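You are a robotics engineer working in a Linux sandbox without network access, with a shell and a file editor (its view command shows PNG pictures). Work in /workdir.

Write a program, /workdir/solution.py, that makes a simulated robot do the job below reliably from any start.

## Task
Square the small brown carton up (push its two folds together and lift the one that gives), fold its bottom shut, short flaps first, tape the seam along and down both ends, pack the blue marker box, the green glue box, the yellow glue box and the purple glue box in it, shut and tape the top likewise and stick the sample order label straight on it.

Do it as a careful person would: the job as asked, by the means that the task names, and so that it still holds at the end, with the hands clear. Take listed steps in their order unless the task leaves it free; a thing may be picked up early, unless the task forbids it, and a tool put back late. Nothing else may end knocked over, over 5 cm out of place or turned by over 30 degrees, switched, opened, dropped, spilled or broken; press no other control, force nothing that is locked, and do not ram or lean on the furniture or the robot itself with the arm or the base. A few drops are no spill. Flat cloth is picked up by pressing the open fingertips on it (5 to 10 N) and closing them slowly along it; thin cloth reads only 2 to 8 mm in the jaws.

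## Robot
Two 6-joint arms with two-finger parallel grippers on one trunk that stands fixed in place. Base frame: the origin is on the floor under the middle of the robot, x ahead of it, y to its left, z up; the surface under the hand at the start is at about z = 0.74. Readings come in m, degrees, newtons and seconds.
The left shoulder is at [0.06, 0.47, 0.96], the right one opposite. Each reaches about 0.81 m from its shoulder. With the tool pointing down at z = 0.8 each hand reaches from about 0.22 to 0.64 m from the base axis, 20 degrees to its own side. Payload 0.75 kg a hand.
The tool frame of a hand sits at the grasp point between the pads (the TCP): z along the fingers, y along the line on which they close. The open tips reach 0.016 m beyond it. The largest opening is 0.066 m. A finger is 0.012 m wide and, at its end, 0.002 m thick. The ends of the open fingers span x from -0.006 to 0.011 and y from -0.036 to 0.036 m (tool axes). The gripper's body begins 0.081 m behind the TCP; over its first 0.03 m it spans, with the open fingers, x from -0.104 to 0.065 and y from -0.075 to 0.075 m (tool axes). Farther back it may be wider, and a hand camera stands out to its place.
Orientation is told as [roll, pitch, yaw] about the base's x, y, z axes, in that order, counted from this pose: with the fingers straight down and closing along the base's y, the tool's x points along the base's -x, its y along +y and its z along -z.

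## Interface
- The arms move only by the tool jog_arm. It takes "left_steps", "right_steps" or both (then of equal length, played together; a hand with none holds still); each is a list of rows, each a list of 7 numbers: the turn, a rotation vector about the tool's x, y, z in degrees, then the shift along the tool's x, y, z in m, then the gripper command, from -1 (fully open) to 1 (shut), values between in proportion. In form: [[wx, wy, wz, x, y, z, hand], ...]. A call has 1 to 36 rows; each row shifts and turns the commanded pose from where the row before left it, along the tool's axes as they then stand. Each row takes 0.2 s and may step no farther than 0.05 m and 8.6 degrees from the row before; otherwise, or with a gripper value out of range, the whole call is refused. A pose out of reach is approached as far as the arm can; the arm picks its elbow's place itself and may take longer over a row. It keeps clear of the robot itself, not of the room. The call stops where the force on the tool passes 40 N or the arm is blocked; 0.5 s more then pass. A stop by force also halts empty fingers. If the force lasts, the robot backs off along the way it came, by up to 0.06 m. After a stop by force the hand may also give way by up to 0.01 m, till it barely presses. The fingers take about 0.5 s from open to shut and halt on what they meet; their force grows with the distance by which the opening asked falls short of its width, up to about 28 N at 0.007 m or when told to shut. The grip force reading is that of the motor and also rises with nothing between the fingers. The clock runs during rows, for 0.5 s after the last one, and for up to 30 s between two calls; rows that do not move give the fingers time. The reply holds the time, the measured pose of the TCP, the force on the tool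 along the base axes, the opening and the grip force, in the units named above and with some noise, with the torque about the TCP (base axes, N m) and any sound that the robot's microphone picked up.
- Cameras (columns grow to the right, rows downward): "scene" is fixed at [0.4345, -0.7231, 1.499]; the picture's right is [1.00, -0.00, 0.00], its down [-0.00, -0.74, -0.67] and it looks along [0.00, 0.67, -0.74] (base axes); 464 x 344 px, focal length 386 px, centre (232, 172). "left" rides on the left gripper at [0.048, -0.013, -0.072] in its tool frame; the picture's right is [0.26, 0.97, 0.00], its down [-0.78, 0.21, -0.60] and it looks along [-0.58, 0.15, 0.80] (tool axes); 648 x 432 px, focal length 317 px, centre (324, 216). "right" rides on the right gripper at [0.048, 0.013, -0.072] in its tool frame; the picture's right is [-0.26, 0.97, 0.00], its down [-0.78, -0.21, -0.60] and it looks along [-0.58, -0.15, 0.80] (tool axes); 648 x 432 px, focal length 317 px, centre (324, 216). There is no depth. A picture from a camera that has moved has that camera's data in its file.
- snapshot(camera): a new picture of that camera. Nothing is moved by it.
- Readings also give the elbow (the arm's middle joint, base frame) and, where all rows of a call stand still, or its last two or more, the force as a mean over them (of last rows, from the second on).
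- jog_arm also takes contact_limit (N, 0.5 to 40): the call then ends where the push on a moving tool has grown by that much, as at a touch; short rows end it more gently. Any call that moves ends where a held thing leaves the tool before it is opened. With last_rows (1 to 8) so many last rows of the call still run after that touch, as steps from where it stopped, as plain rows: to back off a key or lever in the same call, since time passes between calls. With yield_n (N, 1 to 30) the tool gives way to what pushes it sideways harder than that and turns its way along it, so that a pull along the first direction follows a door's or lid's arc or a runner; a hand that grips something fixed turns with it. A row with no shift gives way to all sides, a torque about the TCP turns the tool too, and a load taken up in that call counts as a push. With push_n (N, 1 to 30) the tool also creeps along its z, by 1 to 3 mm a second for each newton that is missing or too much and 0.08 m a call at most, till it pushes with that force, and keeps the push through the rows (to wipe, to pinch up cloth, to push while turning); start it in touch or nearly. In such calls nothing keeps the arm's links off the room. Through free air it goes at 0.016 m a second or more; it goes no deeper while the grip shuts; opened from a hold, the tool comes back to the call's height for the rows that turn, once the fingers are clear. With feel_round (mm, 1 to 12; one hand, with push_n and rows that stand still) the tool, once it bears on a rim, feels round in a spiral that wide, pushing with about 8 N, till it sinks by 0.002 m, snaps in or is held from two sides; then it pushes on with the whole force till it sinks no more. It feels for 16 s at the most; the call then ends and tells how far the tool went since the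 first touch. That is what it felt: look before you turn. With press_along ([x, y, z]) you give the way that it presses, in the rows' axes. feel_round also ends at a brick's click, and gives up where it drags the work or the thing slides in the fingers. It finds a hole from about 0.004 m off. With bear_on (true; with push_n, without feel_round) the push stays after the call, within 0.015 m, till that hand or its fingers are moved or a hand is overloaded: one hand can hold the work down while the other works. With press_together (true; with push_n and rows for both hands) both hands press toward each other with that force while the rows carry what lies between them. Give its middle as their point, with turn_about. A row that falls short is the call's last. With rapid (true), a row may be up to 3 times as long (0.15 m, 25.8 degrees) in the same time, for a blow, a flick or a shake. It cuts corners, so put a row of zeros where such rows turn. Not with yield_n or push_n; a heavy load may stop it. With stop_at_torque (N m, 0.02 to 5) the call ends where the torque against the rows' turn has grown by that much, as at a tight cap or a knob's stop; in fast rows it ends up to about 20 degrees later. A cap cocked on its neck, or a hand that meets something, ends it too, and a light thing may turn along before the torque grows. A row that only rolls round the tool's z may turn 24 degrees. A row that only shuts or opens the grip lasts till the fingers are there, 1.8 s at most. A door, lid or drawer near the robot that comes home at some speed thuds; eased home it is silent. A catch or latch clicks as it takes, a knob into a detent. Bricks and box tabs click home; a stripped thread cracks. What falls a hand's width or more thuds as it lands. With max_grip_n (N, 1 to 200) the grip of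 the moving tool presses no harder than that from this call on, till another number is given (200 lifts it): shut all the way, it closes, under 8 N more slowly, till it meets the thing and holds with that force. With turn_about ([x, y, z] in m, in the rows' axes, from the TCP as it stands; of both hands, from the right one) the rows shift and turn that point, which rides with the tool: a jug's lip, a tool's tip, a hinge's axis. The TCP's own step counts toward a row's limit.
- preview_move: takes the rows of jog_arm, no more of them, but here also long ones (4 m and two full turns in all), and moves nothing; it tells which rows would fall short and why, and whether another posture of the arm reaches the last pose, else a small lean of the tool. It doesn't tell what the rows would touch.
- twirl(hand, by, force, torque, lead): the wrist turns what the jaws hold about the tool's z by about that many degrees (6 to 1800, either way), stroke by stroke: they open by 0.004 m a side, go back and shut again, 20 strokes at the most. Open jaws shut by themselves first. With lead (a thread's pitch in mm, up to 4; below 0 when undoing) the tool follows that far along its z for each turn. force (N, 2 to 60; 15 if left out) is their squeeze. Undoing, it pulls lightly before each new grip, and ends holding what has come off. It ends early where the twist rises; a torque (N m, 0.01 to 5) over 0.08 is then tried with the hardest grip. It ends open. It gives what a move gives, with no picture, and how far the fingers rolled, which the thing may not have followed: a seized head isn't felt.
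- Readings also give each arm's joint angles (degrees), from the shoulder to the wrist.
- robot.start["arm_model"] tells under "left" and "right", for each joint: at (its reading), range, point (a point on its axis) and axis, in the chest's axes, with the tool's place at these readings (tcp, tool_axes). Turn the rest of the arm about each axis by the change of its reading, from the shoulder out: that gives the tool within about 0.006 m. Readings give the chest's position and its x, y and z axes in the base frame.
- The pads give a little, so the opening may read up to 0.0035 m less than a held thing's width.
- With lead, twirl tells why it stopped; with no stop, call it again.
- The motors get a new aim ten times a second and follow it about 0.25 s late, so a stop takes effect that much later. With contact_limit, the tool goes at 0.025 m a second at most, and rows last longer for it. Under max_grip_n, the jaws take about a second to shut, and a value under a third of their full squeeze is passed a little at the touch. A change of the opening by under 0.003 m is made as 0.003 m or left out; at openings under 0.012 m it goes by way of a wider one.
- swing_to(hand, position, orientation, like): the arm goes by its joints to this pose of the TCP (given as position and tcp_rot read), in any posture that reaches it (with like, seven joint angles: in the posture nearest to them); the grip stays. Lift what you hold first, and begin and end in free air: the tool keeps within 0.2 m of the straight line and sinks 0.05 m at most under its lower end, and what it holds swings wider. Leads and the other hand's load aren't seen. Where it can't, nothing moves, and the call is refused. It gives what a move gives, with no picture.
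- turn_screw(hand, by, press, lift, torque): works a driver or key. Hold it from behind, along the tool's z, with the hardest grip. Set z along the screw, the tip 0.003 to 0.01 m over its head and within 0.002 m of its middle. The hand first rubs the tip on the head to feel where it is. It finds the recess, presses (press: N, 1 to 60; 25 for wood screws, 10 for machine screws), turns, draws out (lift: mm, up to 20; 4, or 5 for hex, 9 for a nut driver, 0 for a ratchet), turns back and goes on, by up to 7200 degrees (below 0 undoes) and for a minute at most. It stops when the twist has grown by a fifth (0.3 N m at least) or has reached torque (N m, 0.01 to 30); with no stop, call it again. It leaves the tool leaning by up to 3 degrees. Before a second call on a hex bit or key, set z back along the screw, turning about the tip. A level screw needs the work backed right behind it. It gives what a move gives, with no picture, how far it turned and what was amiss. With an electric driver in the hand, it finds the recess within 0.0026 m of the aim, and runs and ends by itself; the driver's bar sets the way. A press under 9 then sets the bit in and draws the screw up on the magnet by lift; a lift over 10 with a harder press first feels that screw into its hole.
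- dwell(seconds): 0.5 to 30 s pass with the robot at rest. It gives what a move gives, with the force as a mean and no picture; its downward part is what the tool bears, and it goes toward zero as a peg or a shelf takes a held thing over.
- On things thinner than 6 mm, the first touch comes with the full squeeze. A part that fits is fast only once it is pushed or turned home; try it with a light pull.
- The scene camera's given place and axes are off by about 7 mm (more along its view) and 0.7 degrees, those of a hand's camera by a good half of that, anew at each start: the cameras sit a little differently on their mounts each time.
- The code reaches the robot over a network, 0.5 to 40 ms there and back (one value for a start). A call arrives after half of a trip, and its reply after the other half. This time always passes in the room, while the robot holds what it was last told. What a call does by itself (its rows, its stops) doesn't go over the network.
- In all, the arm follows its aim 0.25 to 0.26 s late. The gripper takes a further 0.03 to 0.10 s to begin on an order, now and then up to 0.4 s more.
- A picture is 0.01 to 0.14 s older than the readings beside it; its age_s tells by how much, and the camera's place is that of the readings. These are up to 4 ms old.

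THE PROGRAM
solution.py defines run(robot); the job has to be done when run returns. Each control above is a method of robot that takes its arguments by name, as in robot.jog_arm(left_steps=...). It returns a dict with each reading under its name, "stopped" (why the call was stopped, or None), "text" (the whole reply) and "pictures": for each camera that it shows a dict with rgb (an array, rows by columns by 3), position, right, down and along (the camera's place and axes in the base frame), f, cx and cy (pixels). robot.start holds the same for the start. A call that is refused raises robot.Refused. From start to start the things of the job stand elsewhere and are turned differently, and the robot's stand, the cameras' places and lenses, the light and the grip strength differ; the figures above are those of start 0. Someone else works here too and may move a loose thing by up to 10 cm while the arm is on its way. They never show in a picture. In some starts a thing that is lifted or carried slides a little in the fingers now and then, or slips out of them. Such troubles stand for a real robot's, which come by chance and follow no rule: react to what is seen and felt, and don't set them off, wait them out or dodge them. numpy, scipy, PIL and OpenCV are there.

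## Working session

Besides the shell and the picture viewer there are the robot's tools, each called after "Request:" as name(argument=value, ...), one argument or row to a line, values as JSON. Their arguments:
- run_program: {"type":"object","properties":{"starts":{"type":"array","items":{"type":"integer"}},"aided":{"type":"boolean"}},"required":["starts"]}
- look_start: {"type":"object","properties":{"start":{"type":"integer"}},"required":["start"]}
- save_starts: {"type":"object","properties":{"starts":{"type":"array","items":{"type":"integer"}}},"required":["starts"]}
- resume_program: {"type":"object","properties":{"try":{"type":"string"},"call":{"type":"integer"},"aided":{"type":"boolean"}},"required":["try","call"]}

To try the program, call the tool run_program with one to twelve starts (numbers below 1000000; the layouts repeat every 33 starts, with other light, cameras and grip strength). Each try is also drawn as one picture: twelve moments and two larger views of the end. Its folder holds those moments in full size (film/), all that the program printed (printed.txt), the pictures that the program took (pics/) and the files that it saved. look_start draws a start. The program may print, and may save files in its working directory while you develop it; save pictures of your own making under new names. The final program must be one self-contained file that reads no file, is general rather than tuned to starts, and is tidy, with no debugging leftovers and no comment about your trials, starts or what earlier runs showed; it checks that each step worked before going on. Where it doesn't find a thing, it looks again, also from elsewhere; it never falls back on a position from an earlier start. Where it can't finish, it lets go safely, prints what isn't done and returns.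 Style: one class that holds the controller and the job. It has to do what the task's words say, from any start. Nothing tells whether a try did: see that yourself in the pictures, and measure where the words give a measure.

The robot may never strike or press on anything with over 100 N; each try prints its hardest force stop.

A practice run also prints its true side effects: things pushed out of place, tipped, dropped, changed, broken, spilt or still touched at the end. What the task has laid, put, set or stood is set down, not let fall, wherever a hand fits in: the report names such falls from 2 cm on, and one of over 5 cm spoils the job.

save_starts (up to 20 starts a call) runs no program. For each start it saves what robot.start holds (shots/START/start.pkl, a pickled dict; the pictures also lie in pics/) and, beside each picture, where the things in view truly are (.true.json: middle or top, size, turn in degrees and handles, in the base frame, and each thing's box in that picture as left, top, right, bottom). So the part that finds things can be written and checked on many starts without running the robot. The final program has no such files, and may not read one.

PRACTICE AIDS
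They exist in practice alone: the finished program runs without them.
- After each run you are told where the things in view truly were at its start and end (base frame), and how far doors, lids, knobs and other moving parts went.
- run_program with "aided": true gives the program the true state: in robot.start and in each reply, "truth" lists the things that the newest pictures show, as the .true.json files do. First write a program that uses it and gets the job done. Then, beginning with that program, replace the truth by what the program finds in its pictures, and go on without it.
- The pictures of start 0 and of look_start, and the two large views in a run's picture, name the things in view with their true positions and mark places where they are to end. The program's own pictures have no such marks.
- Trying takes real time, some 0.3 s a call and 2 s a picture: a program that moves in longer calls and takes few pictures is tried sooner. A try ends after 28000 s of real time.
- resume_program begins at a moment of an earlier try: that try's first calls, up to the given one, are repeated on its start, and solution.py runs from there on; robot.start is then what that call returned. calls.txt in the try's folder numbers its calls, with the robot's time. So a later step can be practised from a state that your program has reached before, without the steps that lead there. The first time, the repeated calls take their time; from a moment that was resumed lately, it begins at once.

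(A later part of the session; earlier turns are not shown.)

```bash
cd /workdir && cat src/00_head* src/05_math* src/06_solid* src/07_cal*
```

```text
"""Square up a carton, tape its bottom, pack four boxes, tape its top and label it."""
from contextlib import suppress
from functools import partial
from itertools import combinations, product
from types import SimpleNamespace

import cv2
import numpy as np
from scipy.optimize import least_squares
from scipy.sparse import csgraph
from scipy.spatial.transform import Rotation

X, Y, Z = np.eye(3)
HANDS = LEFT, RIGHT = 'left', 'right'
SIDE, OTHER = {LEFT: 1., RIGHT: -1.}, {LEFT: RIGHT, RIGHT: LEFT}
TABLE = .74
TRIES = 5

# The arms. Angles are in degrees, lengths in metres.
SHOULDER = {h: np.array([.06, .47 * SIDE[h], .96]) for h in HANDS}
JOINT_SIGN = {LEFT: np.array([-1., 1, 1, -1, 1, -1]), RIGHT: np.ones(6)}
JOINT_MIN = np.array([-175., -104, 2, -175, -105, -175])
JOINT_MAX = np.array([175., 70, 178, 175, 126, 175])
UPPER_ARM, FOREARM, HAND_LENGTH = np.array([.0595, 0, .3]), .3, .2
TOOL_DOWN = np.diag([-1., 1, -1])
FRICTION = np.array([.19, .98, .40, .16, .20, .20])
SAG = np.array([0, .27, .10, .45, .30, 0])
OPEN, TIP = .066, .016
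GIVE = np.array([.29, .15, .13, .7, .45, 3.6])

# Spheres that fill a hand, in the tool's axes: x, y, z, radius, and the jaw that they ride on.
HAND_SPHERES = np.array([(0, jaw * y, z, r, jaw) for jaw in (-1, 1) for y, z, r in (
    (.001, .011, .005), (.004, -.003, .009), (.008, -.022, .015), (.013, -.052, .024))]
    + [(0, y, -.093, .023, 0) for y in (-.058, -.02, .02, .058)]
    + [(.042, y, -.094, .024, 0) for y in (-.012, .012)]
    + [(x, 0, -.125, .033, 0) for x in (-.045, -.083)] + [(0, 0, z, .037, 0) for z in (-.13, -.17, -.21)])
CUBE = np.array(list(product((-.5, .5), repeat=3)))

# Postures that show the table from many sides, and the spread of each arm's errors.
SURVEY = np.array([[-8., 3, 81, 29, 105, 50], [-35, -27, 154, 85, 57, 115], [-42, -41, 138, 83, 70, 122],
                   [-14, 25, 68, 87, 106, 68], [31, 14, 68, 33, 109, 40], [29, 36, 66, 5, 71, -92],
                   [65, 12, 87, -58, 88, -87], [65, -38, 139, -91, 22, -133], [70, -8, 130, -121, 30, -111],
                   [68, -18, 132, -41, 45, -3], [13, -13, 100, 14, 88, 13]])
SPREAD = np.array([1.5, .7, .7, 4, 2, 3, .003, .003, .003, .4, .4, .01, .004, .004, .004, .4, .4, .4])
REST = np.array([13., -13, 90, 0, 88, 13])

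# The things. The carton's length, width and height are those between its creases.
LENGTH, WIDTH, HEIGHT, BOARD = .24, .17, .101, .0035
LONG_FLAP, SHORT_FLAP = .087, .082
BOXES = {'yellow': (.11, .053, .028), 'purple': (.11, .053, .028), 'green': (.102, .042, .042), 'blue': (.14, .04, .04)}
LABEL, DROOP, FEEDER, FEEDER_TOP = (.114, .076, .0005), 13, (.12, .118, .075), .816
ROLLER = np.array([.1415, -.0505, 0])
EMPTY = SimpleNamespace(points=np.zeros((1, 3)), width=0, mass=0, tip=TIP * Z)

# Where both hands can work all round the carton. For each box: its place and yaw in the carton, its roll and the tool's tilt.
WORK = np.array([.385, .01, -25])
PACKING = {'yellow': ((0, .04, .007), 0, 18, 0), 'purple': ((.03, -.031, 0), -90, 0, 22),
           'green': ((-.028, -.029, 0), -90, 0, 22), 'blue': ((-.013, -.006, .044), -90, 0, 22)}

# The figures of the flat carton, and how far the angles of its walls and flaps may be off in each stance.
FLAT = np.array([.45, 0, -90, 2, 0, 0, 0, 0])
LOOSENESS = {'flat': [.01] * 5, 'lying': [10, 3, 3, 3, 3], 'upended': [3, 15, 15, 15, 15], 'upright': [.5, 15, 15, 15, 15]}

# Colours: least and most hue, and least saturation.
COLOURS = {'brown': (15, 44, .2), 'orange': (12, 42, .42), 'yellow': (43, 70, .22), 'green': (120, 180, .17),
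           'purple': (250, 330, .14), 'blue': (200, 240, .35), 'table': (180, 225, .13)}
CELL = .005
GRID = np.stack(np.meshgrid(np.arange(.1, 1.05, CELL), np.arange(-.75, .75, CELL), indexing='ij'), -1)


class Trouble(Exception):
    """A step did not work."""


# ---- Geometry


def sin(a):
    return np.sin(np.radians(a))


def cos(a):
    return np.cos(np.radians(a))


def atan(y, x):
    return np.degrees(np.arctan2(y, x))


def wrap(a, period=360.):
    return (a + period / 2) % period - period / 2


def norm(v):
    return np.sqrt(np.sum(np.square(v), axis=-1))


def unit(v):
    return np.asarray(v, float) / (norm(v)[..., None] + 1e-12)


def spin(axis, a):
    R, i, j = np.zeros(np.shape(a) + (3, 3)), (axis + 1) % 3, (axis + 2) % 3
    R[..., axis, axis], R[..., i, i], R[..., j, i] = 1, cos(a), sin(a)
    R[..., j, j], R[..., i, j] = R[..., i, i], -R[..., j, i]
    return R


rx, ry, rz = (partial(spin, axis) for axis in range(3))


def rot(vector):
    return cv2.Rodrigues(np.radians(vector))[0]


def rotvec(R):
    return np.degrees(cv2.Rodrigues(R)[0].ravel())


def frame(z, x):
    """The axes whose z is given and whose x is as near as can be to the given one."""
    z = unit(z)
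    x = unit(np.asarray(x, float) - z * np.dot(x, z))
    return np.column_stack([x, np.cross(z, x), z])


def pose(p=(0, 0, 0), R=np.eye(3)):
    T = np.zeros(R.shape[:-2] + (4, 4))
    T[..., :3, :3], T[..., :3, 3], T[..., 3, 3] = R, p, 1
    return T


def screw(figures):
    """A pose from a shift and a rotation vector."""
    return pose(figures[:3], rot(figures[3:]))


def flat_pose(x, y, yaw, z=TABLE):
    return pose([x, y, z], rz(yaw))


def heading(T):
    return atan(T[1, 0], T[0, 0])


def inverse(T):
    return pose(-T[:3, :3].T @ T[:3, 3], T[:3, :3].T)


def carry(T, points):
    points = np.asarray(points, float)
    return points @ T[..., :3, :3].swapaxes(-1, -2) + (T[..., None, :3, 3] if points.ndim > 1 else T[..., :3, 3])


def shifted(T, step):
    return pose(T[:3, 3] + step, T[:3, :3])


def turned(T, vector, about):
    R = rot(vector)
    return pose(about - R @ about, R) @ T


def blend(A, B, t):
    return pose(A[:3, 3] + t * (B[:3, 3] - A[:3, 3]), A[:3, :3] @ rot(t * rotvec(A[:3, :3].T @ B[:3, :3])))


def apart(A, B):
    return norm(A[:3, 3] - B[:3, 3]), norm(rotvec(A[:3, :3].T @ B[:3, :3]))


def pointing(way, tilt):
    """The tool's axes when it points down, tilted toward a level direction, with the camera underneath."""
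    return frame(way * sin(tilt) - Z * cos(tilt), -way * cos(tilt) - Z * sin(tilt))


def tips(p, R):
    """The tool's pose with the ends of its fingers at a point."""
    return pose(p - R[:, 2] * TIP, R)


def corner(p, R):
    """The tool's pose with the front corners of its fingers at a point."""
    return tips(p + R[:, 0] * .006, R)


# ---- The arms


def arm_model(hand, errors=np.zeros(18)):
    """An arm with errors in the zeros of its joints, in the mount of its shoulder and in that of its camera."""
    return SimpleNamespace(sign=JOINT_SIGN[hand], zero=errors[:6], lens=screw(errors[12:]),
                           base=shifted(screw(errors[6:12]), SHOULDER[hand]))


def chain(arm, q):
    """The tool's pose, the joints' axes and a point on each of them, for one posture or many."""
    q = np.moveaxis((q + arm.zero) * arm.sign, -1, 0)
    waist = arm.base[:3, :3] @ rz(q[0])
    upper, fore = waist @ ry(q[1]), waist @ ry(q[1] + q[2])
    rolled = fore @ rz(q[3])
    tool = rolled @ ry(q[4]) @ rz(q[5])
    elbow = arm.base[:3, 3] + upper @ UPPER_ARM
    shoulder, wrist = np.broadcast_to(arm.base[:3, 3], elbow.shape), elbow + fore[..., 2] * FOREARM
    axes = np.stack([waist[..., 2], waist[..., 1], waist[..., 1], fore[..., 2], rolled[..., 1], tool[..., 2]], -2)
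    return (pose(wrist + tool[..., 2] * HAND_LENGTH, tool), axes * arm.sign[:, None],
            np.stack([shoulder] * 2 + [elbow] + [wrist] * 3, -2))


def forward(arm, q):
    return chain(arm, q)[0]


def postures(arm, T):
    """Both postures, with the elbow up, for one pose of the tool or many. Those out of reach hold NaN."""
    T = inverse(arm.base) @ T
    x, y, z = np.moveaxis(T[..., :3, 3] - T[..., :3, 2] * HAND_LENGTH, -1, 0)
    upper, offset = norm(UPPER_ARM), atan(UPPER_ARM[0], UPPER_ARM[2])
    c = (x * x + y * y + z * z - upper ** 2 - FOREARM ** 2) / (2 * upper * FOREARM)
    bend = np.degrees(np.arccos(np.where(np.abs(c) < 1, c, np.nan)))
    q1, q3 = atan(y, x), bend + offset
    q2 = atan(np.hypot(x, y), z) - atan(FOREARM * sin(bend), upper + FOREARM * c) - offset
    M = (rz(q1) @ ry(q2 + q3)).swapaxes(-1, -2) @ T[..., :3, :3]
    q = np.stack([q1, q2, q3, atan(M[..., 1, 2], M[..., 0, 2]), atan(norm(M[..., :2, 2]), M[..., 2, 2]),
                  atan(M[..., 2, 1], -M[..., 2, 0])], -1)
    return wrap(np.array([q, q * [1, 1, 1, 1, -1, 1] + [0, 0, 0, 180, 0, 180]]) * arm.sign - arm.zero)


def leeway(q):
    """How many degrees a posture keeps from the joints' ends and from the stretched arm."""
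    return np.nan_to_num(np.minimum(np.minimum(q - JOINT_MIN, JOINT_MAX - q).min(-1), (q[..., 2] - 11) / 4), nan=-1)


def nearest_posture(arm, T, q):
    return min((p for p in postures(arm, T) if leeway(p) > 0), key=lambda p: np.abs(p - q).sum(), default=None)


# ---- Solids


def cuboid(T, size, centre=(0, 0, 0)):
    return carry(T, CUBE * size + centre)


def block(low, high):
    return np.where(CUBE < 0, low, high)


def beads(corners, spacing=.03):
    """Points that fill a cuboid."""
    edges = corners[[4, 2, 1]] - corners[0]
    return corners[0] + np.array(list(product(*(np.linspace(0, 1, int(n) + 2) for n in norm(edges) / spacing)))) @ edges


def distance(points, cuboids):
    """From each point to the nearest of the cuboids."""
    cuboids = np.asarray(cuboids)
    edges = cuboids[:, [4, 2, 1]] - cuboids[:, :1]
    axes, middles = unit(edges), cuboids.mean(1)[:, None]
    out = np.abs(points @ axes.reshape(-1, 3).T - np.sum(axes * middles, -1).ravel()) - norm(edges).ravel() / 2
    return norm(np.maximum(out, 0).reshape(*points.shape[:-1], -1, 3)).min(-1)


def spheres(arm, q, gap=OPEN, held=np.zeros((0, 3))):
    """Centres and radii of spheres that fill what the hand holds, the hand and, as the last eight, the arm."""
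    T, _, origins = chain(arm, q)
    shoulder, elbow, wrist = (origins[..., k, None, :] for k in (1, 2, 3))
    share = np.array([[.0], [.25], [.5], [.72]])
    own = np.vstack([held, HAND_SPHERES[:, :3] + HAND_SPHERES[:, 4:] * gap / 2 * Y])
    return (np.concatenate([carry(T, own), shoulder + share * (elbow - shoulder), elbow + share * (wrist - elbow)], -2),
            np.r_[np.zeros(len(held)), HAND_SPHERES[:, 3], [.045] * 4, [.035] * 4])


def between(a, b):
    """The least distance between two sets of spheres."""
    squares = norm(a[0])[..., None] ** 2 + norm(b[0])[..., None, :] ** 2 - 2 * a[0] @ b[0].swapaxes(-1, -2)
    return (np.sqrt(np.abs(squares)) - a[1][:, None] - b[1]).min((-1, -2))


def disc(T, radius, thickness, centre):
    return [cuboid(T @ pose(centre, rz(a)), (2 * radius, 2 * radius * np.tan(np.pi / 16), thickness))
            for a in np.arange(0, 180, 22.5)]


# ---- The shapes of the things: for each colour, the corners of some cuboids. Their figures begin with x, y and yaw.


def resting(name, figures):
    return flat_pose(*figures, {'gun': TABLE + .029, 'label': FEEDER_TOP}.get(name, TABLE))


def posed_shape(name, T):
    if name == 'gun':
        leader = [cuboid(T @ pose((.109, -.012, 0), rz(-60)), (.1, .002, .048)), cuboid(T, (.02, .02, .048), ROLLER)]
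        return {'orange': disc(T, .0545, .048, (.039, .0075, 0)) + leader,
                'blue': [cuboid(T, (.118, .024, .03), (-.094, -.017, 0))] + disc(T, .037, .001, (.039, .0075, .025))}
    if name == 'label':
        return {'white': [cuboid(T, LABEL)]}
    return {name: [cuboid(T, BOXES[name], BOXES[name][2] / 2 * Z)]}


def resting_shape(name, figures):
    return posed_shape(name, resting(name, figures))


def gun_grasp(slant):
    return pose([-.055, -.017, -.003], pointing(-X, -slant))


def label_grasp(turn, dip, yaw, x=0., z=0.):
    return pose((x, 0, z), ry(dip) @ rz(yaw)) @ tips(np.zeros(3), frame(X, -turn * Y))


def gun_solids(T):
    return [cuboid(T, (.13, .024, .03), (-.088, -.017, 0)), cuboid(T, (.104, .104, .058), (.039, .0075, 0)),
            cuboid(T @ pose((.117, -.035, 0), rz(-15)), (.074, .04, .058))]


def leaflet_solids(points):
    """The leaflet leans back by 35 degrees behind the work. It is placed by the points that were seen on it."""
    x, y, z = points[(np.abs(points - (.8, 0, .91)) < (.25, .6, .08)).all(1)].T
    if len(x) < 20:
        return [block([.62, -.4, 0], [2, .4, 1.02])]
    foot = x - (z - TABLE) * sin(35) / cos(35)
    line = least_squares(lambda c: c[0] + c[1] * y - foot, [np.median(foot), 0], loss='cauchy', f_scale=.005)
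    middle = np.percentile(y[np.abs(line.fun) <= np.median(np.abs(line.fun))], [1, 99]).mean()
    return [cuboid(flat_pose(line.x @ [1, middle], middle, -atan(line.x[1], 1)) @ pose(R=ry(35)), (.03, .5, .34), (.01, 0, .17))]


def carton_pose(stance, figures):
    """The middle of the carton's tube, with x along its length and z toward the end that is to be shut."""
    x, y, yaw, shear = figures[:4]
    if stance in ('flat', 'lying'):
        return flat_pose(x, y, yaw, TABLE + BOARD + WIDTH / 2 * sin(shear) + .003 * cos(shear) ** 2) @ pose(R=rx(90))
    return flat_pose(x, y, yaw, TABLE + HEIGHT / 2 + (LONG_FLAP if stance == 'upended' else BOARD / 2))


def carton_shape(stance, figures):
    """After the angle between its walls come those of the flaps at -y, +x, +y and -x, counted inward."""
    T, side = carton_pose(stance, figures), WIDTH * rz(figures[3]) @ X
    corners, parts = [a * LENGTH * X + b * side for a, b in ((-.5, -.5), (.5, -.5), (.5, .5), (-.5, .5))], []
    for k, angle in enumerate(figures[4:]):
        a, b = corners[k], corners[(k + 1) % 4]
        wall = T @ pose((a + b) / 2, frame(Z, b - a))
        flap, hinge = (SHORT_FLAP, HEIGHT / 2 - BOARD) if k % 2 else (LONG_FLAP, HEIGHT / 2)
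        below = 0 if stance == 'upright' else flap + hinge - HEIGHT / 2
        parts += [cuboid(wall, (norm(b - a) + BOARD, BOARD, HEIGHT + below), (0, -BOARD / 2, -below / 2)),
                  cuboid(wall @ pose((0, -BOARD / 2, hinge), rx(-angle)), (norm(b - a) - BOARD, BOARD, flap), flap / 2 * Z)]
    return {'brown': parts + [cuboid(T, (LENGTH, WIDTH, BOARD), -HEIGHT / 2 * Z)] * (stance == 'upright')}


# ---- Calibration


def features(view):
    grey = cv2.cvtColor(view.rgb, cv2.COLOR_RGB2GRAY)
    points, keys = cv2.SIFT_create(1500, contrastThreshold=.015, enable_precise_upscale=True).detectAndCompute(grey, None)
    if len(points) < 12:
        return np.ones((2, 3)), np.zeros((2, 128))
    rays = np.c_[(np.array([p.pt for p in points]) - view.centre) / view.f, np.ones(len(points))]
    return rays, np.sqrt(keys / keys.sum(1, keepdims=True))


def shared_points(views):
    """Pairs of views, and the rays along which both see the same point."""
    found, pairs, rays = [features(view) for view in views], [], []
    for i, j in combinations(range(len(views)), 2):
        (a, b), (A, B) = (found[i][0], found[j][0]), (views[i].pose, views[j].pose)
        alike = found[i][1] @ found[j][1].T
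        best, (second, top) = alike.argmax(1), np.partition(alike, -2)[:, -2:].T
        skew = np.cross(unit(a @ A[:3, :3].T), unit(b[best] @ B[:3, :3].T)) @ unit(A[:3, 3] - B[:3, 3])
        k = np.flatnonzero((alike.argmax(0)[best] == np.arange(len(a))) & (1 - top < .6 * (1 - second))
                           & (np.abs(skew) < .2) & (norm(a - b[best]) > .02))
        if len(k) >= 12:
            good = cv2.findEssentialMat(a[k, :2], b[best[k], :2], np.eye(3), cv2.USAC_ACCURATE, .999, .003)[1]
            if good is not None and good.sum() >= 10:
                k = k[good.ravel() > 0][:200]
                pairs += [(i, j)] * len(k)
                rays += list(unit(np.stack([a[k], b[best[k]]], 1)))
    return np.array(pairs), np.array(rays)


def camera_pose(view, arm):
    return forward(arm, view.q) @ view.mount @ arm.lens


def calibration(views, pairs, rays):
    """Models of both arms under which the views agree with each other, or None."""
    def arms(x):
        return {h: arm_model(h, errors) for h, errors in zip(HANDS, x.reshape(2, -1) * SPREAD)}

    def misses(x):
        arm = arms(x)
        T = np.array([camera_pose(view, arm[view.hand]) for view in views])[pairs]
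        d = np.einsum('nkij,nkj->nki', T[..., :3, :3], rays)
        normals = np.cross(unit(T[:, :1, :3, 3] - T[:, 1:, :3, 3]), d)
        return views[0].f * np.sum(normals[:, 0] * d[:, 1], 1) / norm(normals.reshape(-1, 6))

    if len(pairs) < 500:
        return None
    x, prior = np.zeros(2 * len(SPREAD)), np.eye(2 * len(SPREAD))
    for scale in np.r_[np.geomspace(30, .5, 12), [.5] * 4]:
        miss = misses(x)
        weight = .5 / np.hypot(scale, miss)
        J = np.array([misses(x + e) - misses(x - e) for e in prior / 1000]).T * 500 * weight[:, None]
        x = x - np.linalg.solve(J.T @ J + prior, J.T @ (miss * weight) + x)
    return arms(x) if np.median(np.abs(miss)) < .6 else None


def triangulated(views, pairs, rays):
    """The points in the room that pairs of views agree on."""
    T = np.array([view.pose for view in views])[pairs]
    d, eyes = np.einsum('nkij,nkj->nki', T[..., :3, :3], rays), T[..., :3, 3]
    across = np.eye(3) - d[..., None] * d[..., None, :]
    points = np.einsum('nij,nkjl,nkl->ni', np.linalg.pinv(across.sum(1)), across, eyes)
    miss = norm(np.einsum('nkij,nkj->nki', across, points[:, None] - eyes)).sum(1)
    return points[(miss < .002) & (norm(np.cross(d[:, 0], d[:, 1])) > .25)]
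```

```bash
cd /workdir && cat src/08_* src/10_*
```

```text
# ---- Finding shapes in pictures


def white_balance(views):
    pixels = np.vstack([view.rgb[::4, ::4].reshape(-1, 3) for view in views]).astype(float)
    pale = pixels[(pixels.min(1) > 130) & (pixels.max(1) < 245) & (pixels.min(1) > .8 * pixels.max(1))]
    return np.median(pale / pale.mean(1, keepdims=True), axis=0) if len(pale) > 100 else np.ones(3)


def odds(view, colour):
    """A map that is 1 where the picture has the colour, -1 where it has another and 0 where it is grey."""
    def over(value, least, width):
        return np.clip((value - least) / width + .5, 0, 1)

    if colour not in view.odds:
        rgb = cv2.GaussianBlur((view.rgb / 255 / view.white).astype(np.float32), (0, 0), .6)
        hue, saturation, value = cv2.split(cv2.cvtColor(rgb, cv2.COLOR_RGB2HSV))
        saturation = saturation * value / (value + .03)
        if colour == 'white':
            view.odds[colour] = 2 * over(-saturation, -.14, .06) * over(value, .55, .2) - 1
        else:
            low, high, least = COLOURS[colour]
            has = over(hue, low, 5) * over(-hue, -high, 5) * over(saturation, least, .1)
            if colour == 'blue':
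                has = has * over(saturation * (hue - 180) / 60, .245, .06)
            known = np.maximum(over(saturation, .14, .06), over(value, .65, .1) * (colour == 'brown'))
            view.odds[colour] = has - (1 - has) * known
    return view.odds[colour]


def project(view, points):
    """Column, row and depth."""
    p = carry(inverse(view.pose), points)
    depth = np.maximum(p[..., 2:], .015)
    return np.concatenate([p[..., :2] / depth * view.f + view.centre, depth], -1)


def sample(image, pixels):
    return cv2.remap(image, pixels[..., :2].astype(np.float32), None, cv2.INTER_LINEAR)


def level(z):
    return np.dstack([GRID, np.full(GRID.shape[:2], z)])


def overhead(views, colour, z):
    """The odds of a colour on a level plane, as the views that look down on it have them."""
    points, total, weight = level(z), 0., .3
    for view in views:
        seen = sample(odds(view, colour), project(view, points)) * np.clip(unit(view.pose[:3, 3] - points)[..., 2], 0, 1) ** 3
        total, weight = total + seen, weight + np.abs(seen)
    return total / weight


def search(views, shape, figures, yaws, allowed):
    """The most likely figures of a shape that may be anywhere on the allowed part of the grid."""
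    def score(yaw):
        total = 0
        for colour, parts in shape(np.r_[0, 0, yaw, figures[3:]]).items():
            size = int(np.abs(np.array(parts)[..., :2]).max() / CELL) + 5
            inside = np.zeros((2 * size + 1,) * 2, np.uint8)
            for corners in [np.vstack(parts)] if colour == 'brown' else parts:
                cv2.fillConvexPoly(inside, cv2.convexHull(np.int32(corners[:, 1::-1] / CELL + size + .5)), 1)
            rim = cv2.dilate(inside, np.ones((7, 7))) - inside
            total = total + cv2.filter2D(maps[colour], -1, inside / inside.sum() - rim / rim.sum())
        return np.where(allowed, total, -9)

    maps = {colour: overhead(views, colour, np.mean(parts, axis=(0, 1))[2]) for colour, parts in shape(figures).items()}
    scores = np.array([score(yaw) for yaw in yaws])
    k, i, j = np.unravel_index(scores.argmax(), scores.shape)
    return np.r_[GRID[i, j], yaws[k], figures[3:]]


def outline(pixels, size):
    """Points on the outline of projected cuboids, as weights on their corners, and its outward normals there."""
    flat, mask, pieces = pixels.reshape(-1, 3)[:, :2], np.zeros(size, np.uint8), []
    for k, corners in enumerate(np.clip(pixels[..., :2], -3e4, 3e4)):
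        a = cv2.convexHull(corners.astype(np.float32), returnPoints=False).ravel()
        cv2.fillConvexPoly(mask, np.int32(corners[a] * 16), 255, shift=4)
        pieces.append(np.c_[a, np.roll(a, -1)] + 8 * k)
    a, b = np.vstack(pieces).T
    counts = np.minimum(norm(flat[b] - flat[a]) / 5 + .7, 200).astype(int)
    share = (np.arange(counts.sum()) - np.repeat(np.cumsum(counts) - counts, counts) + .5) / np.repeat(counts, counts)
    a, b = np.repeat(a, counts), np.repeat(b, counts)
    weights = np.eye(len(flat))[a] * (1 - share[:, None]) + np.eye(len(flat))[b] * share[:, None]
    points, normals = weights @ flat, unit(flat[b] - flat[a])[:, ::-1] * [1, -1]
    keep = ((points > 3) & (points < np.array(size[::-1]) - 4)).all(1)
    keep[keep] = mask[tuple(np.int32(points[keep] + 2 * normals[keep] + .5).T[::-1])] == 0
    return weights[keep], normals[keep]


def fit(views, shape, figures, spread, reach=.03):
    """Figures under which a shape's outline lies on the edges of its colours, the share of it that does, and how much."""
    prior, figures, steps = figures, np.array(figures, float), np.arange(-13, 14)
    for reach in np.r_[np.geomspace(reach, .005, 7), .005, .005]:
        shapes = [shape(figures + e) for e in np.vstack([0 * figures, np.diag(spread) / 100])]
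        H, g = np.eye(len(figures)), (prior - figures) / spread
        right = wrong = 0
        for view, colour in product(views, shapes[0]):
            pixels = project(view, np.array([s[colour] for s in shapes]))
            weights, normals = outline(pixels[0], view.rgb.shape[:2])
            if not len(weights):
                continue
            pixels = weights @ pixels.reshape(len(shapes), -1, 3)
            points, scale = pixels[0, :, :2], 1 / (weights @ (view.f / project(view, np.vstack(shapes[0][colour]))[:, 2]))
            pitch = np.maximum(1, reach / scale / 10)
            profile = sample(odds(view, colour), points[:, None] + (pitch[:, None] * steps)[..., None] * normals[:, None])
            windows = np.lib.stride_tricks.sliding_window_view(profile, 7, axis=1)
            inner, outer = windows[..., :3].mean(-1), -windows[..., 4:].mean(-1)
            best = np.arange(len(points)), (np.minimum(np.minimum(inner, outer), .8) - .02 * np.abs(steps[3:-3])).argmax(1)
            miss = (steps[3:-3][best[1]] + windows[best][:, 2:5].sum(1) / 2) * pitch * scale
            edge, noise = np.minimum(inner, outer)[best] > .4, .0007 + scale
            weight = edge / (noise ** 2 + reach ** 2 / 16 + miss ** 2) / 6
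            J = np.sum((pixels[1:, :, :2] - points) * normals, -1) * scale * 100
            H, g = H + J * weight @ J.T, g + J @ (weight * miss)
            on = edge & (np.abs(miss) < .001 + 1.5 * noise)
            right, wrong = right + on.sum(), wrong + np.sum(~on & ((inner[:, 8] < -.5) | (outer[:, 12] < -.5)))
        figures = figures + np.linalg.solve(H, g) * spread
    return SimpleNamespace(figures=figures, share=right / (right + wrong + 1), count=right, wrong=wrong,
                           doubt=np.sqrt(np.diag(np.linalg.inv(H))) * spread)


def levelling(views, things):
    """The small motion of the whole picture of the room that puts things, given as shape and figures, on the table."""
    def raised(shape, f):
        return {colour: np.array(parts) + f[3] * Z for colour, parts in shape(f[:3]).items()}

    fits = [fit(views, partial(raised, shape), np.r_[figures, 0], np.array([.05, .05, 20, .01]), .015) for shape, figures in things]
    x, y, _, z = np.array([f.figures for f in fits]).T
    doubt = np.array([.0008 + f.doubt[3] for f in fits])
    height, along, across = np.linalg.lstsq(np.vstack([np.c_[np.ones(len(x)), x - .45, y] / doubt[:, None], np.diag([0, 200, 100])]),
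                                            np.r_[z / doubt, 0, 0, 0], rcond=None)[0]
    return turned(pose(-height * Z), np.degrees([-across, along, 0]), np.array([.45, 0, TABLE]))


def correction(view, shapes):
    """The small motion of a camera that brings known shapes into their places in its picture."""
    def moved(f):
        T = view.pose @ inverse(screw(f)) @ inverse(view.pose)
        return {colour: carry(T, parts) for shape in shapes for colour, parts in shape.items()}

    return screw(fit([view], moved, np.zeros(6), np.array([.007, .007, .012, .7, .7, .7]), .025).figures)


def table_top(views):
    """A block over that part of the table which holds the things."""
    seen = overhead(views, 'table', TABLE) > .2
    x, y = GRID[:, 0, 0], GRID[0, :, 1]
    near = x[np.argmax(seen[:, np.abs(y + .02) < .57].mean(1) > .2)]
    across = y[seen[(x > near) & (x < .7)].mean(0) > .25]
    return block([near, across.min(initial=-.5), 0], [.8, across.max(initial=.4), 1])


class Packer:
    """The controller and the job."""

    def __init__(self, robot):
        self.robot = robot
        self.reply = robot.start
        self.heard = ''
        self.tries = 0
        self.random = np.random.default_rng(0)

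        # The arms: their models, what they were told, and what they hold and push.
        self.nominal = {h: arm_model(h) for h in HANDS}
        self.arm = dict(self.nominal)
        self.aim = {h: self.read(h) for h in HANDS}
        self.adrift = {h: True for h in HANDS}
        self.goal = {h: self.joints(h) for h in HANDS}
        self.lead = {h: np.zeros(6) for h in HANDS}
        self.trim = {h: np.zeros(6) for h in HANDS}
        self.gap = {h: OPEN for h in HANDS}
        self.push = {h: np.zeros(3) for h in HANDS}
        self.held = {h: None for h in HANDS}

        # Planning: whether the motions are only thought through, the wrists' postures and what may be touched.
        self.rehearsal = False
        self.flip = {}
        self.touching = ()

        # The room: the figures of the things, and the cuboids that fill them and the furniture.
        self.white, self.mount, self.lens = {}, {}, pose()
        self.stance = 'flat'
        self.place = {}
        self.world = {'table': [block([-1, -2, 0], [2, 2, TABLE])], 'stand': [block([-1, -.65, 0], [.182, .65, .838])],
                      'leaflet': leaflet_solids(np.zeros((0, 3)))}
        self.table = None
        self.zones = []
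        self.home = {}
        self.doubtful = set()

    # ---- Readings and motion

    def call(self, name, **arguments):
        if self.rehearsal:
            return None
        reply = getattr(self.robot, name)(**arguments)
        self.heard += ''.join(line for line in reply['text'].splitlines() if line.startswith('heard'))
        if 'left_position' in reply:
            self.reply = reply
        return reply

    def expect(self, good, trouble):
        if not (good or self.rehearsal):
            raise Trouble(trouble)

    def listen(self, sound, trouble):
        """Expect a sound since the last time."""
        heard, self.heard = self.heard, ''
        self.expect(sound in heard, trouble)

    def read(self, hand):
        R = Rotation.from_euler('xyz', self.reply[hand + '_tcp_rot'], degrees=True).as_matrix() @ TOOL_DOWN
        return pose(self.reply[hand + '_position'], R)

    def joints(self, hand):
        return np.delete(self.reply[hand + '_joint angles'], 2)

    def target(self, hand):
        return forward(self.arm[hand], self.goal[hand])

    def tool(self, hand):
        """Where the tool truly is."""
        if self.rehearsal:
            return self.target(hand)
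        q = self.joints(hand)
        return forward(self.arm[hand], q) @ inverse(forward(self.nominal[hand], q)) @ self.read(hand)

    def opening(self, hand):
        return self.reply[hand + '_finger_gap']

    def command(self, hand):
        """The pose to ask for so that the arm gets to its goal despite friction, sag and load, and pushes as it should."""
        T, axes, origins = chain(self.arm[hand], self.goal[hand])
        held = self.held[hand] or EMPTY
        own, load, pushing = (np.sum(axes * np.cross(point - origins, force), axis=1) for point, force in (
            (origins[3] + .08 * T[:3, 2], 9.81 * Z), (carry(T, held.points.mean(0)), 9.81 * held.mass * Z),
            (carry(T, held.tip), self.push[hand])))
        q = self.goal[hand] + FRICTION * self.lead[hand] + self.trim[hand]
        return forward(self.nominal[hand], np.clip(q + SAG * own + GIVE * (load + pushing), JOINT_MIN + .1, JOINT_MAX - .1))

    def play(self, paths, hold=1, gaps=None, pushes=None, **options):
        """Follow lists of joint angles, one for each row, while the openings and the pushes go over to new ones."""
        if self.rehearsal:
            return self.imagine(paths, gaps or {})
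        count = max(len(p) for p in paths.values()) + hold
        gaps = {h: (self.gap[h], (gaps or {}).get(h, self.gap[h])) for h in paths}
        pushes = {h: (self.push[h], (pushes or {}).get(h, self.push[h])) for h in paths}
        for first in range(0, count, 36):
            steps = {}
            for hand, path in paths.items():
                rows = steps[hand + '_steps'] = []
                for k in range(first, min(first + 36, count)):
                    q = path[min(k, len(path) - 1)]
                    step, self.goal[hand] = q - self.goal[hand], q
                    share = min(1, (k + 1) / len(path))
                    self.gap[hand], self.push[hand] = (a + share * (b - a) for a, b in (gaps[hand], pushes[hand]))
                    self.lead[hand] = np.clip(self.lead[hand] + step / .06, -1, 1)
                    self.trim[hand] = self.trim[hand] * np.exp(-np.abs(step).max() / 15)
                    aim = self.command(hand)
                    far, turn = apart(self.aim[hand], aim)
                    aim = blend(self.aim[hand], aim, 1 / max(1, far / .0495, turn / 8.5))
                    row, self.aim[hand] = inverse(self.aim[hand]) @ aim, aim
                    shut = float(np.clip(1 - 2 * self.gap[hand] / OPEN, -1, 1))
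                    rows.append([*rotvec(row[:3, :3]).tolist(), *row[:3, 3].tolist(), shut])
            stopped = self.call('jog_arm', **steps, **options)['stopped']
            if stopped:
                for hand in paths:
                    self.adopt(hand)
                raise Trouble(stopped)
        return None

    def adopt(self, hand):
        """After a stop, go on from where the arm has got to."""
        self.goal[hand], self.lead[hand], self.trim[hand] = self.joints(hand), np.zeros(6), np.zeros(6)
        self.push[hand], self.adrift[hand] = np.zeros(3), True
        self.aim[hand] = self.command(hand)

    def move(self, *marks, speed=.12, turn=30., **options):
        """Take the tools along straight lines through marks, each of which has a pose for one hand or both."""
        poses = {h: [self.target(h)] for h in HANDS if any(h in mark for mark in marks)}
        for mark in marks:
            legs = {h: (way[-1], mark.get(h, way[-1])) for h, way in poses.items()}
            seconds = max(max(far / speed, angle / turn) for far, angle in (apart(*leg) for leg in legs.values()))
            rows = int(seconds / .2 - 1e-6) + 1
            for hand, way in poses.items():
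                way += [blend(*legs[hand], (k + 1) / rows) for k in range(rows)]
        paths = {}
        for hand, way in poses.items():
            path = min(postures(self.arm[hand], np.array(way)), key=lambda q: np.abs(q[0] - self.goal[hand]).sum())
            if leeway(path[1:]).min() < 0 or np.abs(np.diff(path, axis=0)).max() > 30:
                raise Trouble(f'the {hand} arm cannot follow its way')
            paths[hand] = path[1:]
        self.play(paths, **options)

    def shift(self, steps, **options):
        self.move({h: shifted(self.target(h), step) for h, step in steps.items()}, **options)

    def sweep(self, ways):
        """Take the arms through lists of joint angles."""
        paths = {}
        for hand, way in ways.items():
            paths[hand], start = [], self.goal[hand]
            for end in way:
                marks = forward(self.arm[hand], np.linspace(start, end, 9))
                far, angle = np.max([apart(a, b) for a, b in zip(marks, marks[1:])], axis=0) * 8
                rows = int(max(far / .04, angle / 7.5, np.abs(end - start).max() / 9) * (1.5 if self.held[hand] else 1)) + 1
                paths[hand] += list(np.linspace(start, end, rows + 1)[1:])
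                start = end
        self.play(paths)

    def settle(self, *hands, tolerance=.0015):
        """In free air, take out what is left between the goal and the arm."""
        for _ in range(3):
            off = [h for h in hands if apart(self.tool(h), self.target(h))[0] > tolerance]
            if not off:
                return
            for hand in off:
                q = nearest_posture(self.arm[hand], self.tool(hand), self.goal[hand])
                error = self.goal[hand] - (self.joints(hand) if q is None or abs(q[4]) < 15 else q)
                wrong = np.abs(error) > tolerance * np.array([45, 45, 60, 100, 100, 200])
                behind = np.sign(error) == np.sign(self.lead[hand])
                self.trim[hand] = self.trim[hand] + wrong * error * np.where(behind, 1, .5)
                self.lead[hand] = np.where(wrong, np.sign(error), self.lead[hand])
            self.play({h: [self.goal[h]] for h in off})

    def anchor(self, hand):
        """In free air, make the robot's commanded pose known again."""
        aim = self.command(hand)
        angles = Rotation.from_matrix(aim[:3, :3] @ TOOL_DOWN).as_euler('xyz', degrees=True)
        like = np.insert(self.goal[hand], 2, 0)
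        self.call('swing_to', hand=hand, position=aim[:3, 3].tolist(), orientation=angles.tolist(), like=like.tolist())
        self.aim[hand], self.adrift[hand] = aim, False

    def grip(self, gaps, force=200):
        self.play({h: [self.goal[h]] for h in gaps}, hold=5, gaps=gaps, **{'max_grip_n': force} if force else {})

    def press(self, pushes):
        self.play({h: [self.goal[h]] * 4 for h in pushes}, pushes=pushes)
```

```bash
cd /workdir && cat src/20_* src/30_*
```

```text
    # ---- Planning

    def body(self, hand, q):
        held = self.held[hand] or EMPTY
        return spheres(self.arm[hand], q, max(self.gap[hand], held.width), held.points)

    def solids(self, skip=()):
        return [solid for name, solids in self.world.items() if name not in skip for solid in solids]

    def clearance(self, hand, q, skip=()):
        """How far the arm stays from itself and from the things in the room."""
        centres, radii = self.body(hand, q)
        own = between((centres[..., :-11, :], radii[:-11]), (centres[..., -8:, :], radii[-8:]))
        return np.minimum((distance(centres, self.solids(skip)) - radii).min(-1), own)

    def spacing(self, q):
        """How far the two arms stay from the distance at which the robot would stop them."""
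        return between(*(self.body(h, q[h]) for h in HANDS)) - .015

    def imagine(self, paths, gaps):
        """Go through a motion in thought, and object if it comes too near to a joint's end or to anything."""
        count = max(len(path) for path in paths.values())
        q = {h: np.array(paths.get(h, [self.goal[h]])) for h in HANDS}
        q = {h: path[np.minimum(np.arange(count), len(path) - 1)] for h, path in q.items()}
        self.gap.update(gaps)
        for hand in paths:
            if leeway(q[hand]).min() < 2.5 or np.abs(q[hand][:, 4]).min() < 10:
                raise Trouble(f'the {hand} arm would come to its limits')
            if self.clearance(hand, q[hand], self.touching).min() < .001:
                raise Trouble(f'the {hand} arm would touch something')
            self.goal[hand] = q[hand][-1]
        if self.spacing(q).min() < 0:
            raise Trouble('the arms would meet')

    def feasible(self, action, *variant):
        """Whether an action gets through its rehearsal."""
        state = vars(self)
        self.__dict__ = {key: value.copy() if isinstance(value, dict) else value for key, value in state.items()}
        self.rehearsal = True
        try:
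            action(*variant)
            return True
        except Trouble:
            return False
        finally:
            self.__dict__ = state

    def perform(self, action, variants=((),), hands=HANDS, touching=()):
        """Do the first feasible variant of an action, with the wrists either way round."""
        before = self.flip, self.touching
        try:
            for variant, flips in product(variants, product((0, 1), repeat=len(hands))):
                self.flip, self.touching = {**before[0], **dict(zip(hands, flips))}, touching
                if self.feasible(action, *variant):
                    self.doubtful = self.doubtful | set(touching)
                    return action(*variant)
            raise Trouble('the arms cannot get at it')
        finally:
            self.flip, self.touching = before

    def reach(self, mark):
        """Bring the tools to these poses through free air."""
        ends = {h: postures(self.arm[h], T)[self.flip[h]] for h, T in mark.items()}
        if min(leeway(q) for q in ends.values()) < 0:
            raise Trouble('the place is out of reach')
        self.travel(ends)

    def park(self, *hands):
        self.travel({h: REST for h in hands})

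    def route(self, hand, end):
        """Joint angles that lead to a posture past everything and the other arm, or None."""
        def room(q):
            return np.minimum(self.clearance(hand, q), self.spacing({**self.goal, hand: q}))

        def free(a, b):
            q = np.linspace(a, b, int(np.abs(b - a).max() / 2) + 2)
            return (room(q) > np.minimum(.025, (at_ends + norm(q[:, None] - ends) / 2000).min(1) - .003)).all()

        arm, ends = self.arm[hand], np.array([self.goal[hand], end])
        at_ends = room(ends)
        if free(*ends):
            return [end]
        lifted = [nearest_posture(arm, shifted(T, far * way), q) for q, T in zip(ends, forward(arm, ends))
                  for far in (.04, .08, .14, .2) for way in (Z, -T[:3, 2], unit(Z - X + SIDE[hand] * Y))]
        share = np.clip(self.random.uniform(-.3, 1.3, (400, 1)), 0, 1)
        spread = self.random.normal(size=(400, 6)) * self.random.random((400, 1)) * [35, 25, 25, 40, 30, 40]
        nodes = np.clip(ends[0] + share * (ends[1] - ends[0]) + spread, JOINT_MIN + 4, JOINT_MAX - 4)
        nodes = np.vstack([nodes] + [q for q in lifted if q is not None])
        nodes = np.vstack([ends, nodes[(room(nodes) > .03) & (leeway(nodes) > 3)]])
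        cost = norm((nodes[:, None] - nodes) * [1.5, 1.5, 1.2, .7, .7, .5]) ** 1.1 + 15
        for _ in range(600):
            after = csgraph.dijkstra(cost, indices=1, return_predecessors=True)[1]
            path = [0]
            while path[-1] >= 0:
                path.append(after[path[-1]])
            if path[-2] != 1:
                break
            legs = sorted(zip(path, path[1:-1]), key=min)
            blocked = next(((a, b) for a, b in legs if not free(nodes[a], nodes[b])), None)
            if not blocked:
                return list(nodes[path[1:-1]])
            cost[blocked] = cost[blocked[::-1]] = 0
        return None

    def travel(self, ends):
        """Bring one arm or both to these postures through free air. An arm that is in the way goes to rest first."""
        if self.rehearsal:
            return self.imagine({h: [q] for h, q in ends.items()}, {})
        for _ in range(6):
            todo = [(h, q) for h, q in ends.items() if np.abs(self.goal[h] - q).max() > .01]
            if not todo:
                return None
            aside = [(OTHER[h], REST) for h, _ in todo if np.abs(self.goal[OTHER[h]] - REST).max() > .01]
            ways = ((h, self.route(h, q)) for h, q in todo + aside if self.spacing({**self.goal, h: q}) > -.005)
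            hand, way = next((found for found in ways if found[1]), (None, None))
            if not way:
                break
            self.sweep({hand: way})
            if self.adrift[hand] or np.abs(self.joints(hand) - way[-1]).max() > 15:
                self.anchor(hand)
        raise Trouble('there is no free way for the arms')

    # ---- Seeing

    def shape(self, name):
        return partial(carton_shape, self.stance) if name == 'carton' else partial(resting_shape, name)

    def spread(self, name):
        return np.array([.03, .03, 15] + LOOSENESS[self.stance] * (name == 'carton'))

    def note(self, name, figures):
        """Keep where a thing is, and the room that it takes up."""
        self.place[name] = figures = np.array(figures, float)
        if name == 'gun':
            self.world[name] = gun_solids(resting(name, figures))
        elif name == 'label':
            self.world['feeder'] = [cuboid(flat_pose(*figures), FEEDER, (.025, 0, FEEDER[2] / 2))]
        if name != 'gun':
            self.world[name], = self.shape(name)(figures).values()

    def picture(self, camera):
        shot = self.call('snapshot', camera=camera)['pictures'][camera]
        told = pose(shot['position'], np.column_stack([shot['right'], shot['down'], shot['along']]))
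        view = SimpleNamespace(hand=camera, pose=told @ self.lens, rgb=np.ascontiguousarray(shot['rgb']), odds={},
                               white=self.white.get(camera), f=shot['f'], centre=np.array([shot['cx'], shot['cy']]) - .5)
        if camera in HANDS:
            self.mount[camera], view.q = inverse(self.read(camera)) @ told, self.joints(camera)
            view.mount = inverse(forward(self.nominal[camera], view.q)) @ told
            view.pose = camera_pose(view, self.arm[camera])
        return view

    def vantage(self, hand, point, offset):
        """A free posture in which the camera sees a point, clear of the fingers, from about this offset."""
        for nearer in np.arange(0, 1, .1):
            eye = point + offset + nearer * (SHOULDER[hand] + (.2, -.1 * SIDE[hand], .25) - point - offset)
            camera = pose(eye, frame(point - eye, X) @ rz(np.arange(0, 360, 15)) @ rx(-15))
            q = postures(self.arm[hand], camera @ inverse(self.mount[hand])).reshape(-1, 6)
            q = q[(leeway(q) > 6) & (np.abs(q[:, 4]) > 15)]
            q = q[self.clearance(hand, q) > .04] if len(q) else q
            if len(q):
                return min(q, key=lambda p: np.abs(p - self.goal[hand]).sum() + np.abs(p - REST).sum())
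        return REST

    def recognise(self, name, views, within):
        """Find a thing in pictures: where it was last or, failing that, within this distance of there."""
        figures = self.place.get(name, FLAT if name == 'carton' else np.array([.45, 0, 0]))
        shape, spread = self.shape(name), self.spread(name)
        fits = [fit(views, shape, figures, spread)] if name in self.place else []
        if within and not (fits and fits[0].share > .85 and fits[0].count > 40):
            floor = level(TABLE + .01)
            allowed = (norm(GRID - figures[:2]) < within) & (distance(floor, [self.table]) == 0)
            allowed &= distance(floor, self.solids((name, 'table', 'stand') + ('feeder',) * (name == 'label'))) > .01
            yaws = np.arange(-90, 90, 10) + (figures[2] if name == 'carton' else 0)
            fits.append(fit(views, shape, search(views, shape, figures, yaws, allowed), spread))
        best = max(fits, key=lambda f: f.count * f.share ** 2)
        if best.share < .5 or best.count < 25:
            return False
        self.note(name, best.figures)
        return True

    def watch(self, name, hands=HANDS):
        """Look at a thing from the sides, and from elsewhere if it isn't found there."""
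        if self.rehearsal:
            return
        views = []
        self.gap.update({h: OPEN for h in hands if not self.held[h]})
        for offset, within in ((-.08, .26, .33), .15), ((-.2, .15, .4), .3), ((.05, .3, .4), 2):
            point = np.mean(self.world[name], axis=(0, 1))
            self.travel({h: self.vantage(h, point, np.array(offset) * (1, SIDE[h], 1)) for h in hands})
            views += [self.picture(h) for h in hands]
            if self.recognise(name, views, within):
                return
        raise Trouble(f'the {name} is not to be seen')

    def confirm(self, name, camera='scene'):
        """With the hands over a thing, see that it is still there."""
        if self.rehearsal:
            return None
        view, spread = self.picture(camera), self.spread(name)
        spread[3:] /= 10
        found = fit([view], self.shape(name), self.place[name], spread)
        change = found.figures - self.place[name]
        self.expect(found.wrong < found.count + 10 and norm(change[:2]) < .012 and abs(change[2]) < 6,
                    f'the {name} is not where it was')
        if camera in HANDS and found.share > .8:
            self.note(name, found.figures)
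        return view

    def inspect(self, hand, camera, slide, droop=.5):
        """See that a thing is still in the hand, and how it sits there now."""
        def shape(figures):
            return dict(list(posed_shape(held.name, T @ screw(figures) @ held.pose).items())[:1])

        held, T = self.held[hand], self.tool(hand)
        if not self.rehearsal:
            self.expect(abs(self.opening(hand) - held.width) < .007, f'the {held.name} is no longer in the fingers')
            found = fit([self.picture(camera)], shape, np.zeros(6), np.array([slide, slide / 5, slide, droop, 5, .5]), .015)
            if found.share > .6 and found.count > 30:
                held.pose, held.points = screw(found.figures) @ held.pose, carry(screw(found.figures), held.points)

    def align_scene(self):
        view = self.picture('scene')
        view.white = self.white['scene'] = white_balance([view])
        self.lens = self.lens @ correction(view, [self.shape(name)(self.place[name]) for name in self.place if name != 'label'])

    def survey(self):
        """Tour the table with both cameras, work out the arms' errors from what they see, and find the things."""
        tour = SURVEY + self.random.normal(0, 2, SURVEY.shape) * bool(self.white)
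        self.travel({h: tour[0] for h in HANDS})
        views = []
        for q in tour:
            self.sweep({h: [q] for h in HANDS})
            views += [self.picture(h) for h in HANDS]
        self.white = {h: white_balance([view for view in views if view.hand == h]) for h in HANDS}
        pairs, rays = shared_points(views)
        arms = calibration(views, pairs, rays)
        self.expect(arms, 'the pictures do not fit together')
        self.arm, self.place = arms, {}
        self.world = {name: self.world[name] for name in ('table', 'stand')}
        for view in views:
            view.white, view.pose = self.white[view.hand], camera_pose(view, arms[view.hand])
        self.world['leaflet'] = leaflet_solids(triangulated(views, pairs, rays))
        self.table = table_top(views)
        for name in 'carton', 'gun', 'label', *BOXES:
            self.expect(self.recognise(name, views, 2), f'the {name} is not to be seen')
        motion = levelling(views, [(self.shape(name), self.place[name]) for name in ('gun', *BOXES)])
        for hand in HANDS:
            arms[hand].base = motion @ arms[hand].base
        for view in views:
            view.pose = motion @ view.pose
        for name in self.place:
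            self.recognise(name, views, 0)
        self.home = dict(self.place)
        self.align_scene()
        self.world['beside'] = [block([0, self.table[:, 1].max() + .03, 0], [2, 2, .8])]
```

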